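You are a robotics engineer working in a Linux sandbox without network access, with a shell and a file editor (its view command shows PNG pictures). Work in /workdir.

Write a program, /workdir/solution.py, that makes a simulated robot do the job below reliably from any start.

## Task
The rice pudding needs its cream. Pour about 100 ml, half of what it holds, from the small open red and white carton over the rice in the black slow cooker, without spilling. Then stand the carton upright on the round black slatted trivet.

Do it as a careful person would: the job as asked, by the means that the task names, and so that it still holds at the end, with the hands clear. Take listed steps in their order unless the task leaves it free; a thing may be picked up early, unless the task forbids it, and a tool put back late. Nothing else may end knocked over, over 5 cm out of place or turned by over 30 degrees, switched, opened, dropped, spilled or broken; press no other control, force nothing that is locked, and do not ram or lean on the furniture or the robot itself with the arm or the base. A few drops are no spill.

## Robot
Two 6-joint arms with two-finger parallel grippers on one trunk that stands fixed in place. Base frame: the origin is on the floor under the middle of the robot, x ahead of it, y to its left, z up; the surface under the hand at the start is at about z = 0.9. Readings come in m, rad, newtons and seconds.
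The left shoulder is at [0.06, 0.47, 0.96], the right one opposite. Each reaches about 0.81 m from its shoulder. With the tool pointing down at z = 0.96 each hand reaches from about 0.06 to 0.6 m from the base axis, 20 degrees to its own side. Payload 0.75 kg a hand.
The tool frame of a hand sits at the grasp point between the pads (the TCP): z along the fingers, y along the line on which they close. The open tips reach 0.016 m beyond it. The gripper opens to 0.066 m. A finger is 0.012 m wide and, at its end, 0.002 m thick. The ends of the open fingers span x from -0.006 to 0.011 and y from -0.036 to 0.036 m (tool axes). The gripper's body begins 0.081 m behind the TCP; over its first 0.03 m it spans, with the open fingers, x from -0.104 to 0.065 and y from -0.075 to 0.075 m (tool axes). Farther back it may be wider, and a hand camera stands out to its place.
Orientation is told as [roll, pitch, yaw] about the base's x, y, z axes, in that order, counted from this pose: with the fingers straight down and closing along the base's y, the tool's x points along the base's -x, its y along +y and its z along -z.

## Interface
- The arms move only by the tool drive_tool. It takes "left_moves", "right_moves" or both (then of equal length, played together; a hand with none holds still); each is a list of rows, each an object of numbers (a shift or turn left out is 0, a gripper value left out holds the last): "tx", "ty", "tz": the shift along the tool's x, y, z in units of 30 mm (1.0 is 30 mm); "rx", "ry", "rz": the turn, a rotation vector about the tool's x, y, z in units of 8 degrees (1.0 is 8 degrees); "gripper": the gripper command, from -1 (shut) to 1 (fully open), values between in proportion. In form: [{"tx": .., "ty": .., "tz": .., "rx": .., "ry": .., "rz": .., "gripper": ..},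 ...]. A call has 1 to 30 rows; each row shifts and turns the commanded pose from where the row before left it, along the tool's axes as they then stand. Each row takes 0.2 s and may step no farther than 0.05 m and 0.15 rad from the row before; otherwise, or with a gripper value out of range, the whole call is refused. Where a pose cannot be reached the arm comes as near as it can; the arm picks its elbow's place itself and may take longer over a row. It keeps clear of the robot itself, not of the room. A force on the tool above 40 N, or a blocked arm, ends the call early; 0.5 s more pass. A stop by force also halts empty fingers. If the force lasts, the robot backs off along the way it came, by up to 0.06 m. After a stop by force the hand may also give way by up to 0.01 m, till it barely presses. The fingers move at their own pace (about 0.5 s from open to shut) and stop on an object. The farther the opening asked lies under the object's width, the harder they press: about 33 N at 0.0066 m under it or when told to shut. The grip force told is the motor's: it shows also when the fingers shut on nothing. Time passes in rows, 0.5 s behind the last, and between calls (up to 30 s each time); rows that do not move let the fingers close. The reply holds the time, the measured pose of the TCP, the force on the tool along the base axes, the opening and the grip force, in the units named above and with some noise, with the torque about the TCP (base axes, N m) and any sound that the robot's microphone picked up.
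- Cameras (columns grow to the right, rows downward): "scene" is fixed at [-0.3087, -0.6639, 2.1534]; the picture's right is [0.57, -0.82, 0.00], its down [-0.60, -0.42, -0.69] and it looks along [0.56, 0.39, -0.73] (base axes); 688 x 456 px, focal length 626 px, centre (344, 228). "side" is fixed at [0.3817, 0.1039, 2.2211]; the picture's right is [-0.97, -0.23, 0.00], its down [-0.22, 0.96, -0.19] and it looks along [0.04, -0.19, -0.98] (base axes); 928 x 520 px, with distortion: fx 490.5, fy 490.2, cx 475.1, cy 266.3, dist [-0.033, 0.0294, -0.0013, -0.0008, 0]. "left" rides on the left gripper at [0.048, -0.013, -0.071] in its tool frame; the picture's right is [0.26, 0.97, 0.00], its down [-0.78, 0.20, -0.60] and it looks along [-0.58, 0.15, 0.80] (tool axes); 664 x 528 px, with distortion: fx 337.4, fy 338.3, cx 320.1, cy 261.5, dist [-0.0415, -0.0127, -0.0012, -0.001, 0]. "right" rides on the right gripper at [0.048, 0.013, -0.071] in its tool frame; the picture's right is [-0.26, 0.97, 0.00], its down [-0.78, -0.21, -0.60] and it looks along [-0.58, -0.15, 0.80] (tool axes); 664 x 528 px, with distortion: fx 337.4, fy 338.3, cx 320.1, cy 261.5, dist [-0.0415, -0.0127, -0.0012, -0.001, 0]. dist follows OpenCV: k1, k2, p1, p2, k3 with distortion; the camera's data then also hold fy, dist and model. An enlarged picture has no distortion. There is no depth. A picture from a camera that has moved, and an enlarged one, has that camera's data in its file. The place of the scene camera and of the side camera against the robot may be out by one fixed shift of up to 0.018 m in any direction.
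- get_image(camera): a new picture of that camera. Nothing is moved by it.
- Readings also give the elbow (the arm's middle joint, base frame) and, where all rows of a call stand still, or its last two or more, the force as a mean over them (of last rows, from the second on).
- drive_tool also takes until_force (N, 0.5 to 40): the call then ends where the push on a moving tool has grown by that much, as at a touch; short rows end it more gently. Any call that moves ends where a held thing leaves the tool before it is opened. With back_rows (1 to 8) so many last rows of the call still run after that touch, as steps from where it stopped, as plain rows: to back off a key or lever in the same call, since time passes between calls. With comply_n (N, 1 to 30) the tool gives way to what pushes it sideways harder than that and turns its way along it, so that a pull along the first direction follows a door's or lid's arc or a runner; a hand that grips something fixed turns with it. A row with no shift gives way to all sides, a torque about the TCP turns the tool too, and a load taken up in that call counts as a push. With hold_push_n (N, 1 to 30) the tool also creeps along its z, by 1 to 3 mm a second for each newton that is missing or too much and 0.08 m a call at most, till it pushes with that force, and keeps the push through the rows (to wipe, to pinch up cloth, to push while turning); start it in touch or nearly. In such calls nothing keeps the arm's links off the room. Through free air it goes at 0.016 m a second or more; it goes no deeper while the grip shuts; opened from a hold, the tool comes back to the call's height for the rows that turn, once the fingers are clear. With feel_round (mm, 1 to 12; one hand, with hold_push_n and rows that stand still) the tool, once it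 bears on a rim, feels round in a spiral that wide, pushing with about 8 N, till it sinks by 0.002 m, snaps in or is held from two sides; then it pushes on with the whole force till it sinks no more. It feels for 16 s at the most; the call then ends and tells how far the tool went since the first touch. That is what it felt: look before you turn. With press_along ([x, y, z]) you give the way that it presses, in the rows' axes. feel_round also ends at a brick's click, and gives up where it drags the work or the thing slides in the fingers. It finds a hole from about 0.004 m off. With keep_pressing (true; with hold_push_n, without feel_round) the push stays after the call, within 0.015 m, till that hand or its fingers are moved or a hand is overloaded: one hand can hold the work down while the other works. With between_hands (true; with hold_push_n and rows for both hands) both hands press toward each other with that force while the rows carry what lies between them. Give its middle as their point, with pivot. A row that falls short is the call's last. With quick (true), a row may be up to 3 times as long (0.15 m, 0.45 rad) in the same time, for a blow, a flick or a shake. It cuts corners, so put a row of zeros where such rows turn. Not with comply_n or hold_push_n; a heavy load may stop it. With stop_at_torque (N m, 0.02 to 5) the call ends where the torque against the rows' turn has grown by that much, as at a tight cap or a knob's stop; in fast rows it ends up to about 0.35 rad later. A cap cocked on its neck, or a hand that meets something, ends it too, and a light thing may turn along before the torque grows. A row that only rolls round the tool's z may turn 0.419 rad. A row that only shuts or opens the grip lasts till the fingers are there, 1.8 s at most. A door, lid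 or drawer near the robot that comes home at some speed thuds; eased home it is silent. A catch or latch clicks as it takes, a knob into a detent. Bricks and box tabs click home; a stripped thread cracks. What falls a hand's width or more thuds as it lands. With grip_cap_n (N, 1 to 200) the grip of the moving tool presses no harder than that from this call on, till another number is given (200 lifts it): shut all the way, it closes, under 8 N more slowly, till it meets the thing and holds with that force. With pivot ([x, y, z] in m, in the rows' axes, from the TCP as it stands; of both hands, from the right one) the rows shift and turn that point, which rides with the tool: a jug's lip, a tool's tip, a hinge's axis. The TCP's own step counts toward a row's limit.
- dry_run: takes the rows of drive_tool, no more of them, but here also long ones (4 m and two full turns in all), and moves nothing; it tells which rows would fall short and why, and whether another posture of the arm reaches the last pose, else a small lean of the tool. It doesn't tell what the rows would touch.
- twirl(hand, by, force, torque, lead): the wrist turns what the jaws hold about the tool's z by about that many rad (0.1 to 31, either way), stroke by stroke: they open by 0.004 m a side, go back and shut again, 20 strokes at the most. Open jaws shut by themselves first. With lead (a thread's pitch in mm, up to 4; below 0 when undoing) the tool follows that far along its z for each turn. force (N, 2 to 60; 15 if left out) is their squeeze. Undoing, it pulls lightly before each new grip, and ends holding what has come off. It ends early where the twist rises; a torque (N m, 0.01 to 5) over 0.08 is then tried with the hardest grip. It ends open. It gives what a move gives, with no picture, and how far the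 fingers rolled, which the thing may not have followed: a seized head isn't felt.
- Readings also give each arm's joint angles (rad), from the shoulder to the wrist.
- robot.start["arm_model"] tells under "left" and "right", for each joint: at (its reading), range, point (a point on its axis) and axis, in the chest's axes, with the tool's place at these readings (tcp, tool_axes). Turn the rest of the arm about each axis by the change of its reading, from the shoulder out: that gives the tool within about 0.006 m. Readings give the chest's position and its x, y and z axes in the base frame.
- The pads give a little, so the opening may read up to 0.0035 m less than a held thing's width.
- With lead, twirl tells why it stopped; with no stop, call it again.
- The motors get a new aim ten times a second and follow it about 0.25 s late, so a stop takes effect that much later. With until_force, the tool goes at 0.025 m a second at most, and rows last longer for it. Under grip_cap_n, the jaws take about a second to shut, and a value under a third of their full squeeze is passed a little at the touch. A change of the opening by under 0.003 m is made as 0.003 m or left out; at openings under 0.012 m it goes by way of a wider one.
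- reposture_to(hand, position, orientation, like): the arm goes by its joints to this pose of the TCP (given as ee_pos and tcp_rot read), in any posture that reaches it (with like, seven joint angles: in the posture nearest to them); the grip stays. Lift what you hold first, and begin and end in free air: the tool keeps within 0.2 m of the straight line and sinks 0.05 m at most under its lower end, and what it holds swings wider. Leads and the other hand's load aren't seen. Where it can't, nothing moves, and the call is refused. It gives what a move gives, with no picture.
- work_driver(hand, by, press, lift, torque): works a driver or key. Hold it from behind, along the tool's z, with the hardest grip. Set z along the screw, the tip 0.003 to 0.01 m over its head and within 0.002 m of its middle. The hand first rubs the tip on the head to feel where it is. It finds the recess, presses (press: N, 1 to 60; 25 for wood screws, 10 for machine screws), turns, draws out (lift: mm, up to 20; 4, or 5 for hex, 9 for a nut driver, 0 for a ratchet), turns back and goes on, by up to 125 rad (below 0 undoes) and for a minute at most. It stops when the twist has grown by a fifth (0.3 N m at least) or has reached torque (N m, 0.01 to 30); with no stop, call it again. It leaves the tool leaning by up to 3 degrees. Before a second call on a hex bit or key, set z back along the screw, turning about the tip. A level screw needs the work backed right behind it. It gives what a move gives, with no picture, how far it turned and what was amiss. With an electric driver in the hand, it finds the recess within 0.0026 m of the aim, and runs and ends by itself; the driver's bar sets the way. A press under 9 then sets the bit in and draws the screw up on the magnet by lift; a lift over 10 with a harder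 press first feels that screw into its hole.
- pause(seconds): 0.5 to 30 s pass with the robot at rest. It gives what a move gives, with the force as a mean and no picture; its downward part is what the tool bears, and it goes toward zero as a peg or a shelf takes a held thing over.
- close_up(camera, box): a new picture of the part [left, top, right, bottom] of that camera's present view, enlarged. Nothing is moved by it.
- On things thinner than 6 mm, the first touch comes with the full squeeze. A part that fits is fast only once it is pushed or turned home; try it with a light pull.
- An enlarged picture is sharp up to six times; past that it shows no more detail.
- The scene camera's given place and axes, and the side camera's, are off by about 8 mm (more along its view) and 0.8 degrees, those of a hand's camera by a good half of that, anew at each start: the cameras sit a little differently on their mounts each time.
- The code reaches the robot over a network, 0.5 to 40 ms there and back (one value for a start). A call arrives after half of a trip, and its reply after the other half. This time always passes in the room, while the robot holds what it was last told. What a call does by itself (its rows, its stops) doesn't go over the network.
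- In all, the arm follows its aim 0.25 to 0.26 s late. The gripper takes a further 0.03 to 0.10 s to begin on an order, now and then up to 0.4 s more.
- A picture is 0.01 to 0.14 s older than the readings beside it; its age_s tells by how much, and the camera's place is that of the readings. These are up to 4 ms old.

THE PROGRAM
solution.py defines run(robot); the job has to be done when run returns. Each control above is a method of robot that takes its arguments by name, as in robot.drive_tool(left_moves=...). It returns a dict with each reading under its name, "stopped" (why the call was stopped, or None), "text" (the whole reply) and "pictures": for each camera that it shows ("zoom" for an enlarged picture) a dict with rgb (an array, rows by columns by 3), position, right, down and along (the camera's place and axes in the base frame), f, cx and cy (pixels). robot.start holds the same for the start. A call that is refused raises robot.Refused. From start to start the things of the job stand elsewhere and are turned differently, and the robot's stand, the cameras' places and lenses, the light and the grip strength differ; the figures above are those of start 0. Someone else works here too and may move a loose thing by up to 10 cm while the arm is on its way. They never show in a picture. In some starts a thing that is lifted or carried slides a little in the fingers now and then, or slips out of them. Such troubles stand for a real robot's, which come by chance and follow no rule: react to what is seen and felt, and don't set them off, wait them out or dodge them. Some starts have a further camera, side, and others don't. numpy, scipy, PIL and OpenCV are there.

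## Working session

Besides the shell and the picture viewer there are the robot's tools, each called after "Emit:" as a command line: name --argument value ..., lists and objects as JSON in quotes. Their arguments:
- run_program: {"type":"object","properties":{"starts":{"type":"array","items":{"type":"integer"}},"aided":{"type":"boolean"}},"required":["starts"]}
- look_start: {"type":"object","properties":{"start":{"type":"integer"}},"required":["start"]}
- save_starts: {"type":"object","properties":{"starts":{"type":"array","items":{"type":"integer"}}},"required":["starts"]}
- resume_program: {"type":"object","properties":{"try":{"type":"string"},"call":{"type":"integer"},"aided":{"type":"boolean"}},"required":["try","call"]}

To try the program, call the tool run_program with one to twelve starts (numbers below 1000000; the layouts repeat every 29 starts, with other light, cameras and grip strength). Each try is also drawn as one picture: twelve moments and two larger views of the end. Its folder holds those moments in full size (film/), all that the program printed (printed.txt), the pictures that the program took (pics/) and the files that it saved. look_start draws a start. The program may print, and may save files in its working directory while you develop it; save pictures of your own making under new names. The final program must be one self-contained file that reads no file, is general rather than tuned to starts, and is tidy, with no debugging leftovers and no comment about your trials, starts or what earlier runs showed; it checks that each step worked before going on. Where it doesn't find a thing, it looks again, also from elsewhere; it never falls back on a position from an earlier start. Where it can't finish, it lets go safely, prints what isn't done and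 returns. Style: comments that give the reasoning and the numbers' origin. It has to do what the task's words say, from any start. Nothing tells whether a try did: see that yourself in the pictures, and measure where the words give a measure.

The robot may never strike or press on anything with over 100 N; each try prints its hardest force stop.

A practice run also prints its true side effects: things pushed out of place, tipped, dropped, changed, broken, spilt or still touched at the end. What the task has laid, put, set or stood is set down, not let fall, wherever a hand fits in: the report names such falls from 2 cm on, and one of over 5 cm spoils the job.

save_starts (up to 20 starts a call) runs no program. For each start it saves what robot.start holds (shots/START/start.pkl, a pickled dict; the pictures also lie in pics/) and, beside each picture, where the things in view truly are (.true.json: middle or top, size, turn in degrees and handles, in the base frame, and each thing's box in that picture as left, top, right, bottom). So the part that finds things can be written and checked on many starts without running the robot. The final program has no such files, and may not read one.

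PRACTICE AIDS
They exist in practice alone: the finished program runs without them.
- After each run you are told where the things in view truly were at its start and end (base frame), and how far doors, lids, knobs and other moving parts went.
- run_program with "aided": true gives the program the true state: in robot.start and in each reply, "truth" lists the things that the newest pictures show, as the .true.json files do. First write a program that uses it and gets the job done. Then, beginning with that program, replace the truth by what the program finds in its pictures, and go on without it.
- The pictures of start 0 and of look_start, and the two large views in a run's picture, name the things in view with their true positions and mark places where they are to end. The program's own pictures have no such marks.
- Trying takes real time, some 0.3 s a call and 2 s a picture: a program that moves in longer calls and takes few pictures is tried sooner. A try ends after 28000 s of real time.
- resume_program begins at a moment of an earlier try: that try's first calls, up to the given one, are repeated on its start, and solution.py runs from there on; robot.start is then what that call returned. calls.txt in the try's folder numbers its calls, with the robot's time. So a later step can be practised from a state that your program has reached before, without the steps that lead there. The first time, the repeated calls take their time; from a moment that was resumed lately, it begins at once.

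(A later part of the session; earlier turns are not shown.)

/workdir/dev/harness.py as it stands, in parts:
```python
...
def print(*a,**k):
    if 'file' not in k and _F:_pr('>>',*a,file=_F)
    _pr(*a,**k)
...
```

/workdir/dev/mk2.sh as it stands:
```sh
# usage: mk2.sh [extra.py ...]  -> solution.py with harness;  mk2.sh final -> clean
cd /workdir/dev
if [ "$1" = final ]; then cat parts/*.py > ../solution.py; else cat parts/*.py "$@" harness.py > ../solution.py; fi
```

Emit:
save_starts --starts '[3040,3041,3042,3043,3044,3045,3046,3047,3048,3049,3050,3051,3052,3053,3054,3055,3056,3057,3058,3059]'

```text
shots/3040: start.pkl, pics/000_scene.true.json, pics/000_right.true.json, pics/000_left.true.json, pics/000_side.true.json
shots/3041: start.pkl, pics/000_scene.true.json, pics/000_right.true.json, pics/000_left.true.json, pics/000_side.true.json
shots/3042: start.pkl, pics/000_scene.true.json, pics/000_right.true.json, pics/000_left.true.json, pics/000_side.true.json
shots/3043: start.pkl, pics/000_scene.true.json, pics/000_right.true.json, pics/000_left.true.json, pics/000_side.true.json
shots/3044: start.pkl, pics/000_scene.true.json, pics/000_right.true.json, pics/000_left.true.json, pics/000_side.true.json
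shots/3045: start.pkl, pics/000_scene.true.json, pics/000_right.true.json, pics/000_left.true.json, pics/000_side.true.json
shots/3046: start.pkl, pics/000_scene.true.json, pics/000_right.true.json, pics/000_left.true.json, pics/000_side.true.json
shots/3047: start.pkl, pics/000_scene.true.json, pics/000_right.true.json, pics/000_left.true.json, pics/000_side.true.json
shots/3048: start.pkl, pics/000_scene.true.json, pics/000_right.true.json, pics/000_left.true.json, pics/000_side.true.json
shots/3049: start.pkl, pics/000_scene.true.json, pics/000_right.true.json, pics/000_left.true.json, pics/000_side.true.json
shots/3050: start.pkl, pics/000_scene.true.json, pics/000_right.true.json, pics/000_left.true.json, pics/000_side.true.json
shots/3051: start.pkl, pics/000_scene.true.json, pics/000_right.true.json, pics/000_left.true.json, pics/000_side.true.json
shots/3052: start.pkl, pics/000_scene.true.json, pics/000_right.true.json, pics/000_left.true.json, pics/000_side.true.json
shots/3053: start.pkl, pics/000_scene.true.json, pics/000_right.true.json, pics/000_left.true.json, pics/000_side.true.json
shots/3054: start.pkl, pics/000_scene.true.json, pics/000_right.true.json, pics/000_left.true.json, pics/000_side.true.json
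shots/3055: start.pkl, pics/000_scene.true.json, pics/000_right.true.json, pics/000_left.true.json, pics/000_side.true.json
shots/3056: start.pkl, pics/000_scene.true.json, pics/000_right.true.json, pics/000_left.true.json, pics/000_side.true.json
shots/3057: start.pkl, pics/000_scene.true.json, pics/000_right.true.json, pics/000_left.true.json, pics/000_side.true.json
shots/3058: start.pkl, pics/000_scene.true.json, pics/000_right.true.json, pics/000_left.true.json, pics/000_side.true.json
shots/3059: start.pkl, pics/000_scene.true.json, pics/000_right.true.json, pics/000_left.true.json, pics/000_side.true.json
```

```bash
cd /workdir/dev && python3 herr.py
```

```text
right 100 median 3.2 3037:6.1 2109:6.1 24:5.6 3040:5.5 34:5.4 5:5.2 3021:5.0 3:4.9 3033:4.9 3008:4.9
left 98 median 3.3 3018:30.8 3047:29.3 31:27.8 12:27.7 20:24.4 3057:22.4 3028:17.8 3007:17.3 3013:13.9 3042:11.2
```

```bash
cd /workdir/dev && cat >> herr.py <<'EOF'
print('left <9:', ' '.join(f'{x[0]}:{x[2]:.1f}' for x in sorted([x for x in r if x[2] < 9], key=lambda x: -x[2])[:10]))
EOF
python3 herr.py | tail -1; sh mk2.sh final; cp ../solution.py final_v6.py; diff final_v4.py final_v6.py | grep '^>' ; awk 'length>120' ../solution.py | wc -l
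```

```text
left <9: 3023:8.8 36:8.2 26:7.8 3054:7.0 38:6.8 3025:6.4 9:6.2 3034:5.3 3005:5.0 3033:4.9
>     (the spoon's handle, at 1.15, is the highest). Within 0.53 m of the shoulder the elbow stays bent."""
>     arm.swing(ahead @ hand([-max(0.2, apart(place, arm.points[0]) - 0.53), 0, 0], 0, 36, 15))
>     the hand looks along the back of the counter; a find counts when a second look, aimed at it, agrees.
>     The arm's offsets are not yet known, and 8 degrees put so slanting a look 0.1 m off."""
>         if first is not None and arm.reaches(first - [0.1, 0, 0]):
>             second = find_rice(arm.view(shot), first, 0.1)
>             if second is not None and apart(first, second) < 0.1:
> PORTION = 10.7  # degrees from where the cream runs until 100 ml are out; measured, 8 ml a degree
>     """The tilt at which the cream runs, which depends on how full the carton is.
>     It begins in fits and starts, so what shows under the lip is summed from degree to degree. A glint
>     covers under 10 mm2 and a stream about 80, so a sum of 120 takes more than a few drops. Only what
>     was dark in the last dry picture counts, so nothing light behind the crock's rim can pass for cream.
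>     roll_to(arm, 72, rate=5)  # with 200 ml it runs at 83
>     dry, missing = below_lip(check_grip(arm), arm.carton()), 120
>         area = (light & ~dry).sum() * 0.5 ** 2
>         if area < 10:
>             dry = light
>         elif area < missing:
>             missing -= area
>             return angle - 1 + missing / area
>         rice = find_rice(arm.view(shot), rice, 0.1)  # the same picture, now that the arm's offsets are known
0
```

Emit:
run_program --starts '[2109,3037,3040,24,34,3021,3023,36,3054,3025]' --aided false

```text
start 2109: the program ran to its end; ended at 181 s after 135 calls; force stops 0; side effects: none; picture: runs/044_start2109/film.png
truly, at the start (base frame, m): heavy cream carton middle [0.39, -0.05, 0.966], turned -90.0 degrees; stoneware crock middle [0.75, -0.35, 1.008], turned -90.0 degrees; trivet middle [0.35, 0.245, 0.909], turned 71.0 degrees; lid middle [0.33, -0.25, 0.905], turned -90.0 degrees; stoneware jug middle [0.62, -0.556, 0.993], turned 94.0 degrees; measuring cup middle [0.62, 0.54, 0.926], turned -15.0 degrees; slow cooker dial middle [0.603, -0.35, 0.943], turned to 0.0 degrees (shut 0.0, open 180.0); spoon middle [0.61, 0.42, 0.909], turned 10.0 degrees; top drawer middle [0.495, 0.475, 0.778], slid to 0.0 (shut 0.0, open 0.465); cinnamon sugar jar middle [0.594, -0.23, 0.981], turned -90.0 degrees
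truly, at the end (base frame, m): heavy cream carton middle [0.362, 0.24, 0.984], turned -91.0 degrees; stoneware crock middle [0.75, -0.35, 1.008], turned -90.0 degrees; trivet middle [0.35, 0.245, 0.909], turned 71.0 degrees; mesh strainer middle [0.57, 0.059, 1.018], turned -38.0 degrees; salt shaker middle [0.566, -0.094, 0.935], turned -90.0 degrees; cinnamon sugar jar middle [0.594, -0.23, 0.981], turned -90.0 degrees; lid middle [0.33, -0.25, 0.905], turned -90.0 degrees; mixing bowl middle [0.611, 0.026, 0.974], turned -90.0 degrees; wooden spoon middle [0.703, -0.29, 1.042], turned -5.0 degrees; slow cooker dial middle [0.603, -0.35, 0.943], turned to 0.0 degrees (shut 0.0, open 180.0); cork stopper middle [0.747, -0.061, 0.974], turned -60.0 degrees
truly, parts that move: slow cooker dial turns from 0 (shut) to 180 (open) degrees: 0 at the start, 0 to 0 on the way, 0 at the end; top drawer slides from 0 (shut) to 465 (open) mm: 0 at the start, 0 to 0 on the way, 0 at the end; clear jar wire bail turns from 0 (shut) to 104 (open) degrees: 104 at the start, 104 to 104 on the way, 104 at the end
Done.

start 3037: the program ran to its end; ended at 216 s after 160 calls; force stops 0; side effects: none; picture: runs/044_start3037/film.png
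truly, at the start (base frame, m): heavy cream carton middle [0.39, -0.05, 0.966], turned -90.0 degrees; stoneware crock middle [0.75, -0.35, 1.008], turned -90.0 degrees; trivet middle [0.35, 0.245, 0.909], turned 71.0 degrees; lid middle [0.33, -0.25, 0.905], turned -90.0 degrees; stoneware jug middle [0.62, -0.556, 0.993], turned 94.0 degrees; measuring cup middle [0.62, 0.54, 0.926], turned -15.0 degrees; slow cooker dial middle [0.603, -0.35, 0.943], turned to 0.0 degrees (shut 0.0, open 180.0); spoon middle [0.61, 0.42, 0.909], turned 10.0 degrees; top drawer middle [0.495, 0.475, 0.778], slid to 0.0 (shut 0.0, open 0.465); cinnamon sugar jar middle [0.594, -0.23, 0.981], turned -90.0 degrees
truly, at the end (base frame, m): heavy cream carton middle [0.363, 0.239, 0.984], turned -91.0 degrees; stoneware crock middle [0.75, -0.35, 1.008], turned -90.0 degrees; trivet middle [0.35, 0.245, 0.909], turned 71.0 degrees; mesh strainer middle [0.57, 0.059, 1.018], turned -38.0 degrees; salt shaker middle [0.566, -0.094, 0.935], turned -90.0 degrees; cinnamon sugar jar middle [0.594, -0.23, 0.981], turned -90.0 degrees; lid middle [0.33, -0.25, 0.905], turned -90.0 degrees; mixing bowl middle [0.611, 0.026, 0.974], turned -90.0 degrees; wooden spoon middle [0.703, -0.29, 1.042], turned -5.0 degrees; slow cooker dial middle [0.603, -0.35, 0.943], turned to 0.0 degrees (shut 0.0, open 180.0); cork stopper middle [0.747, -0.061, 0.974], turned -60.0 degrees
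truly, parts that move: slow cooker dial turns from 0 (shut) to 180 (open) degrees: 0 at the start, 0 to 0 on the way, 0 at the end; top drawer slides from 0 (shut) to 465 (open) mm: 0 at the start, 0 to 0 on the way, 0 at the end; clear jar wire bail turns from 0 (shut) to 104 (open) degrees: 104 at the start, 104 to 104 on the way, 104 at the end
While pouring the cream: the right arm stopped: stopped in row 3 (right hand): the held thing left the tool; the commanded pose is now the measured one.
While clearing the hands: the carton is not in the right hand.
Done.

start 3040: the program ran to its end; ended at 176 s after 132 calls; force stops 0; side effects: none; picture: runs/044_start3040/film.png
truly, at the start (base frame, m): heavy cream carton middle [0.39, -0.05, 0.966], turned -90.0 degrees; stoneware crock middle [0.75, -0.35, 1.008], turned -90.0 degrees; trivet middle [0.358, 0.212, 0.909], turned 161.0 degrees; lid middle [0.33, -0.25, 0.905], turned -90.0 degrees; stoneware jug middle [0.62, -0.556, 0.993], turned 94.0 degrees; measuring cup middle [0.62, 0.54, 0.926], turned -15.0 degrees; slow cooker dial middle [0.603, -0.35, 0.943], turned to 0.0 degrees (shut 0.0, open 180.0); spoon middle [0.61, 0.42, 0.909], turned 10.0 degrees; top drawer middle [0.495, 0.475, 0.778], slid to 0.0 (shut 0.0, open 0.465); cinnamon sugar jar middle [0.594, -0.23, 0.981], turned -90.0 degrees
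truly, at the end (base frame, m): heavy cream carton middle [0.356, 0.209, 0.984], turned -89.0 degrees; stoneware crock middle [0.75, -0.35, 1.008], turned -90.0 degrees; trivet middle [0.358, 0.212, 0.909], turned 161.0 degrees; mesh strainer middle [0.57, 0.059, 1.018], turned -38.0 degrees; cinnamon sugar jar middle [0.594, -0.23, 0.981], turned -90.0 degrees; salt shaker middle [0.566, -0.094, 0.935], turned -90.0 degrees; lid middle [0.33, -0.25, 0.905], turned -90.0 degrees; mixing bowl middle [0.611, 0.026, 0.974], turned -90.0 degrees; wooden spoon middle [0.703, -0.29, 1.042], turned -5.0 degrees; slow cooker dial middle [0.603, -0.35, 0.943], turned to 0.0 degrees (shut 0.0, open 180.0); cork stopper middle [0.747, -0.061, 0.974], turned -60.0 degrees
truly, parts that move: slow cooker dial turns from 0 (shut) to 180 (open) degrees: 0 at the start, 0 to 0 on the way, 0 at the end; top drawer slides from 0 (shut) to 465 (open) mm: 0 at the start, 0 to 0 on the way, 0 at the end; clear jar wire bail turns from 0 (shut) to 104 (open) degrees: 104 at the start, 104 to 104 on the way, 104 at the end
Done.

start 24: the program ran to its end; ended at 178 s after 132 calls; force stops 0; side effects: none; picture: runs/044_start24/film.png
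truly, at the start (base frame, m): heavy cream carton middle [0.39, -0.05, 0.966], turned -90.0 degrees; stoneware crock middle [0.75, -0.35, 1.008], turned -90.0 degrees; trivet middle [0.358, 0.212, 0.909], turned 161.0 degrees; lid middle [0.33, -0.25, 0.905], turned -90.0 degrees; stoneware jug middle [0.62, -0.556, 0.993], turned 94.0 degrees; measuring cup middle [0.62, 0.54, 0.926], turned -15.0 degrees; slow cooker dial middle [0.603, -0.35, 0.943], turned to 0.0 degrees (shut 0.0, open 180.0); spoon middle [0.61, 0.42, 0.909], turned 10.0 degrees; top drawer middle [0.495, 0.475, 0.778], slid to 0.0 (shut 0.0, open 0.465); cinnamon sugar jar middle [0.594, -0.23, 0.981], turned -90.0 degrees
truly, at the end (base frame, m): heavy cream carton middle [0.356, 0.21, 0.984], turned -89.0 degrees; stoneware crock middle [0.75, -0.35, 1.008], turned -90.0 degrees; trivet middle [0.358, 0.212, 0.909], turned 161.0 degrees; mesh strainer middle [0.57, 0.059, 1.018], turned -38.0 degrees; salt shaker middle [0.566, -0.094, 0.935], turned -90.0 degrees; cinnamon sugar jar middle [0.594, -0.23, 0.981], turned -90.0 degrees; lid middle [0.33, -0.25, 0.905], turned -90.0 degrees; mixing bowl middle [0.611, 0.026, 0.974], turned -90.0 degrees; wooden spoon middle [0.703, -0.29, 1.042], turned -5.0 degrees; slow cooker dial middle [0.603, -0.35, 0.943], turned to 0.0 degrees (shut 0.0, open 180.0); cork stopper middle [0.747, -0.061, 0.974], turned -60.0 degrees
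truly, parts that move: slow cooker dial turns from 0 (shut) to 180 (open) degrees: 0 at the start, 0 to 0 on the way, 0 at the end; top drawer slides from 0 (shut) to 465 (open) mm: 0 at the start, 0 to 0 on the way, 0 at the end; clear jar wire bail turns from 0 (shut) to 104 (open) degrees: 104 at the start, 104 to 104 on the way, 104 at the end
Done.

start 34: the program ran to its end; ended at 173 s after 132 calls; force stops 0; side effects: none; picture: runs/044_start34/film.png
truly, at the start (base frame, m): heavy cream carton middle [0.39, -0.05, 0.966], turned -90.0 degrees; stoneware crock middle [0.75, -0.35, 1.008], turned -90.0 degrees; trivet middle [0.352, 0.137, 0.909], turned -164.0 degrees; lid middle [0.33, -0.25, 0.905], turned -90.0 degrees; stoneware jug middle [0.62, -0.556, 0.993], turned 94.0 degrees; measuring cup middle [0.62, 0.54, 0.926], turned -15.0 degrees; slow cooker dial middle [0.603, -0.35, 0.943], turned to 0.0 degrees (shut 0.0, open 180.0); spoon middle [0.61, 0.42, 0.909], turned 10.0 degrees; cinnamon sugar jar middle [0.594, -0.23, 0.981], turned -90.0 degrees; top drawer middle [0.495, 0.475, 0.778], slid to 0.0 (shut 0.0, open 0.465)
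truly, at the end (base frame, m): heavy cream carton middle [0.36, 0.13, 0.984], turned -89.0 degrees; stoneware crock middle [0.75, -0.35, 1.008], turned -90.0 degrees; trivet middle [0.352, 0.137, 0.909], turned -164.0 degrees; cinnamon sugar jar middle [0.594, -0.23, 0.981], turned -90.0 degrees; lid middle [0.33, -0.25, 0.905], turned -90.0 degrees; salt shaker middle [0.566, -0.094, 0.935], turned -90.0 degrees; wooden spoon middle [0.703, -0.29, 1.042], turned -5.0 degrees; mesh strainer middle [0.57, 0.059, 1.018], turned -38.0 degrees; slow cooker dial middle [0.603, -0.35, 0.943], turned to 0.0 degrees (shut 0.0, open 180.0); mixing bowl middle [0.611, 0.026, 0.974], turned -90.0 degrees; cork stopper middle [0.747, -0.061, 0.974], turned -60.0 degrees
truly, parts that move: slow cooker dial turns from 0 (shut) to 180 (open) degrees: 0 at the start, 0 to 0 on the way, 0 at the end; top drawer slides from 0 (shut) to 465 (open) mm: 0 at the start, 0 to 0 on the way, 0 at the end; clear jar wire bail turns from 0 (shut) to 104 (open) degrees: 104 at the start, 104 to 104 on the way, 104 at the end; gingerbread paper tag turns from 0 (shut) to 110 (open) degrees: -0 at the start, -0 to -0 on the way, -0 at the end
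Done.

start 3021: the program ran to its end; ended at 300 s after 233 calls; force stops 0; side effects: none; picture: runs/044_start3021/film.png
truly, at the start (base frame, m): heavy cream carton middle [0.39, -0.05, 0.966], turned -90.0 degrees; stoneware crock middle [0.75, -0.35, 1.008], turned -90.0 degrees; trivet middle [0.352, 0.137, 0.909], turned -164.0 degrees; lid middle [0.33, -0.25, 0.905], turned -90.0 degrees; stoneware jug middle [0.62, -0.556, 0.993], turned 94.0 degrees; measuring cup middle [0.62, 0.54, 0.926], turned -15.0 degrees; slow cooker dial middle [0.603, -0.35, 0.943], turned to 0.0 degrees (shut 0.0, open 180.0); spoon middle [0.61, 0.42, 0.909], turned 10.0 degrees; cinnamon sugar jar middle [0.594, -0.23, 0.981], turned -90.0 degrees; top drawer middle [0.495, 0.475, 0.778], slid to 0.0 (shut 0.0, open 0.465)
truly, at the end (base frame, m): heavy cream carton middle [0.359, 0.135, 0.984], turned -90.0 degrees; stoneware crock middle [0.75, -0.35, 1.008], turned -90.0 degrees; trivet middle [0.352, 0.137, 0.909], turned -164.0 degrees; lid middle [0.33, -0.25, 0.905], turned -90.0 degrees; cinnamon sugar jar middle [0.594, -0.23, 0.981], turned -90.0 degrees; salt shaker middle [0.566, -0.094, 0.935], turned -90.0 degrees; wooden spoon middle [0.703, -0.29, 1.042], turned -5.0 degrees; slow cooker dial middle [0.603, -0.35, 0.943], turned to 0.0 degrees (shut 0.0, open 180.0); mesh strainer middle [0.57, 0.059, 1.018], turned -38.0 degrees; mixing bowl middle [0.611, 0.026, 0.974], turned -90.0 degrees
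truly, parts that move: slow cooker dial turns from 0 (shut) to 180 (open) degrees: 0 at the start, 0 to 0 on the way, 0 at the end; top drawer slides from 0 (shut) to 465 (open) mm: 0 at the start, 0 to 0 on the way, 0 at the end; clear jar wire bail turns from 0 (shut) to 104 (open) degrees: 104 at the start, 104 to 104 on the way, 104 at the end
While pouring the cream: the carton has slid in the right hand.
While pouring the cream: the carton has slid in the right hand.
While standing the carton on the trivet: the carton has slid in the left hand.
While clearing the hands: the left arm stopped: stopped in row 1 (left hand): the held thing left the tool; the commanded pose is now the measured one.
While clearing the hands: the carton is not in the left hand.
While standing the carton on the trivet: the carton has slid in the left hand.
Done.

start 3023: the program ran to its end; ended at 178 s after 132 calls; force stops 0; side effects: none; picture: runs/044_start3023/film.png
truly, at the start (base frame, m): heavy cream carton middle [0.39, -0.1, 0.966], turned -90.0 degrees; stoneware crock middle [0.75, -0.4, 1.008], turned -90.0 degrees; trivet middle [0.331, 0.192, 0.909], turned 84.0 degrees; lid middle [0.33, -0.3, 0.905], turned -90.0 degrees; measuring cup middle [0.62, 0.49, 0.926], turned -15.0 degrees; slow cooker dial middle [0.603, -0.4, 0.943], turned to 0.0 degrees (shut 0.0, open 180.0); stoneware jug middle [0.62, -0.606, 0.993], turned 94.0 degrees; cinnamon sugar jar middle [0.594, -0.28, 0.981], turned -90.0 degrees; sponge middle [0.6, 0.66, 0.916]; top drawer middle [0.495, 0.425, 0.778], slid to 0.0 (shut 0.0, open 0.465); spoon middle [0.61, 0.37, 0.909], turned 10.0 degrees; wooden spoon middle [0.702, -0.34, 1.042], turned -5.0 degrees
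truly, at the end (base frame, m): heavy cream carton middle [0.34, 0.188, 0.984], turned -90.0 degrees; stoneware crock middle [0.75, -0.4, 1.008], turned -90.0 degrees; trivet middle [0.331, 0.192, 0.909], turned 84.0 degrees; mesh strainer middle [0.57, 0.009, 1.018], turned -38.0 degrees; salt shaker middle [0.566, -0.144, 0.935], turned -90.0 degrees; mixing bowl middle [0.611, -0.024, 0.974], turned -90.0 degrees; cinnamon sugar jar middle [0.594, -0.28, 0.981], turned -90.0 degrees; lid middle [0.33, -0.3, 0.905], turned -90.0 degrees; wooden spoon middle [0.703, -0.34, 1.042], turned -5.0 degrees; cork stopper middle [0.747, -0.111, 0.974], turned -60.0 degrees; slow cooker dial middle [0.603, -0.4, 0.943], turned to 0.0 degrees (shut 0.0, open 180.0)
truly, parts that move: slow cooker dial turns from 0 (shut) to 180 (open) degrees: 0 at the start, 0 to 0 on the way, 0 at the end; top drawer slides from 0 (shut) to 465 (open) mm: 0 at the start, 0 to 0 on the way, 0 at the end; clear jar wire bail turns from 0 (shut) to 104 (open) degrees: 104 at the start, 104 to 104 on the way, 104 at the end
Done.

start 36: the program ran to its end; ended at 178 s after 137 calls; force stops 0; side effects: none; picture: runs/044_start36/film.png
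truly, at the start (base frame, m): heavy cream carton middle [0.39, -0.1, 0.966], turned -90.0 degrees; stoneware crock middle [0.75, -0.4, 1.008], turned -90.0 degrees; trivet middle [0.331, 0.192, 0.909], turned 84.0 degrees; lid middle [0.33, -0.3, 0.905], turned -90.0 degrees; measuring cup middle [0.62, 0.49, 0.926], turned -15.0 degrees; slow cooker dial middle [0.603, -0.4, 0.943], turned to 0.0 degrees (shut 0.0, open 180.0); stoneware jug middle [0.62, -0.606, 0.993], turned 94.0 degrees; cinnamon sugar jar middle [0.594, -0.28, 0.981], turned -90.0 degrees; sponge middle [0.6, 0.66, 0.916]; top drawer middle [0.495, 0.425, 0.778], slid to 0.0 (shut 0.0, open 0.465); spoon middle [0.61, 0.37, 0.909], turned 10.0 degrees; wooden spoon middle [0.702, -0.34, 1.042], turned -5.0 degrees
truly, at the end (base frame, m): heavy cream carton middle [0.34, 0.188, 0.984], turned -91.0 degrees; stoneware crock middle [0.75, -0.4, 1.008], turned -90.0 degrees; trivet middle [0.331, 0.192, 0.909], turned 84.0 degrees; mesh strainer middle [0.57, 0.009, 1.018], turned -38.0 degrees; salt shaker middle [0.566, -0.144, 0.935], turned -90.0 degrees; mixing bowl middle [0.611, -0.024, 0.974], turned -90.0 degrees; cinnamon sugar jar middle [0.594, -0.28, 0.981], turned -90.0 degrees; lid middle [0.33, -0.3, 0.905], turned -90.0 degrees; wooden spoon middle [0.703, -0.34, 1.042], turned -5.0 degrees; cork stopper middle [0.747, -0.111, 0.974], turned -60.0 degrees; slow cooker dial middle [0.603, -0.4, 0.943], turned to 0.0 degrees (shut 0.0, open 180.0)
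truly, parts that move: slow cooker dial turns from 0 (shut) to 180 (open) degrees: 0 at the start, 0 to 0 on the way, 0 at the end; top drawer slides from 0 (shut) to 465 (open) mm: 0 at the start, 0 to 0 on the way, 0 at the end; clear jar wire bail turns from 0 (shut) to 104 (open) degrees: 104 at the start, 104 to 104 on the way, 104 at the end
Done.

start 3054: the program ran to its end; ended at 177 s after 132 calls; force stops 0; side effects: none; picture: runs/044_start3054/film.png
truly, at the start (base frame, m): heavy cream carton middle [0.39, 0.0, 0.966], turned -90.0 degrees; stoneware crock middle [0.75, -0.3, 1.008], turned -90.0 degrees; trivet middle [0.341, 0.255, 0.909], turned -104.0 degrees; stoneware jug middle [0.62, -0.506, 0.993], turned 94.0 degrees; lid middle [0.33, -0.2, 0.905], turned -90.0 degrees; measuring cup middle [0.62, 0.59, 0.926], turned -15.0 degrees; slow cooker dial middle [0.603, -0.3, 0.943], turned to 0.0 degrees (shut 0.0, open 180.0); spoon middle [0.61, 0.47, 0.909], turned 10.0 degrees; top drawer middle [0.495, 0.525, 0.778], slid to 0.0 (shut 0.0, open 0.465)
truly, at the end (base frame, m): heavy cream carton middle [0.35, 0.251, 0.984], turned -90.0 degrees; stoneware crock middle [0.75, -0.3, 1.008], turned -90.0 degrees; trivet middle [0.341, 0.255, 0.909], turned -104.0 degrees; cinnamon sugar jar middle [0.594, -0.18, 0.981], turned -90.0 degrees; lid middle [0.33, -0.2, 0.905], turned -90.0 degrees; salt shaker middle [0.566, -0.044, 0.935], turned -90.0 degrees; mesh strainer middle [0.57, 0.109, 1.018], turned -38.0 degrees; wooden spoon middle [0.703, -0.24, 1.042], turned -5.0 degrees; mixing bowl middle [0.611, 0.076, 0.974], turned -90.0 degrees; slow cooker dial middle [0.603, -0.3, 0.943], turned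 to 0.0 degrees (shut 0.0, open 180.0)
truly, parts that move: slow cooker dial turns from 0 (shut) to 180 (open) degrees: 0 at the start, 0 to 0 on the way, 0 at the end; top drawer slides from 0 (shut) to 465 (open) mm: 0 at the start, 0 to 0 on the way, 0 at the end; clear jar wire bail turns from 0 (shut) to 104 (open) degrees: 104 at the start, 104 to 104 on the way, 104 at the end; gingerbread paper tag turns from 0 (shut) to 110 (open) degrees: -0 at the start, -0 to -0 on the way, -0 at the end
Done.

start 3025: the program ran to its end; ended at 213 s after 157 calls; force stops 0; side effects: none; picture: runs/044_start3025/film.png
truly, at the start (base frame, m): heavy cream carton middle [0.39, 0.0, 0.966], turned -90.0 degrees; stoneware crock middle [0.75, -0.3, 1.008], turned -90.0 degrees; trivet middle [0.341, 0.255, 0.909], turned -104.0 degrees; stoneware jug middle [0.62, -0.506, 0.993], turned 94.0 degrees; lid middle [0.33, -0.2, 0.905], turned -90.0 degrees; measuring cup middle [0.62, 0.59, 0.926], turned -15.0 degrees; slow cooker dial middle [0.603, -0.3, 0.943], turned to 0.0 degrees (shut 0.0, open 180.0); spoon middle [0.61, 0.47, 0.909], turned 10.0 degrees; top drawer middle [0.495, 0.525, 0.778], slid to 0.0 (shut 0.0, open 0.465)
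truly, at the end (base frame, m): heavy cream carton middle [0.352, 0.251, 0.984], turned -89.0 degrees; stoneware crock middle [0.75, -0.3, 1.008], turned -90.0 degrees; trivet middle [0.341, 0.255, 0.909], turned -104.0 degrees; cinnamon sugar jar middle [0.594, -0.18, 0.981], turned -90.0 degrees; salt shaker middle [0.566, -0.044, 0.935], turned -90.0 degrees; mesh strainer middle [0.57, 0.109, 1.018], turned -38.0 degrees; wooden spoon middle [0.703, -0.24, 1.042], turned -5.0 degrees; lid middle [0.33, -0.2, 0.905], turned -90.0 degrees; mixing bowl middle [0.611, 0.076, 0.974], turned -90.0 degrees; slow cooker dial middle [0.603, -0.3, 0.943], turned to 0.0 degrees (shut 0.0, open 180.0); cork stopper middle [0.747, -0.011, 0.974], turned -60.0 degrees
truly, parts that move: slow cooker dial turns from 0 (shut) to 180 (open) degrees: 0 at the start, 0 to 0 on the way, 0 at the end; top drawer slides from 0 (shut) to 465 (open) mm: 0 at the start, 0 to 0 on the way, 0 at the end; clear jar wire bail turns from 0 (shut) to 104 (open) degrees: 104 at the start, 104 to 104 on the way, 104 at the end
While standing the carton on the trivet: the left arm stopped: stopped in row 10 (left hand): the held thing left the tool; the commanded pose is now the measured one.
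While clearing the hands: the carton is not in the left hand.
Done.
```

```bash
cd /workdir/dev; cmp final_v6.py ../solution.py && echo same
```

```text
same
```

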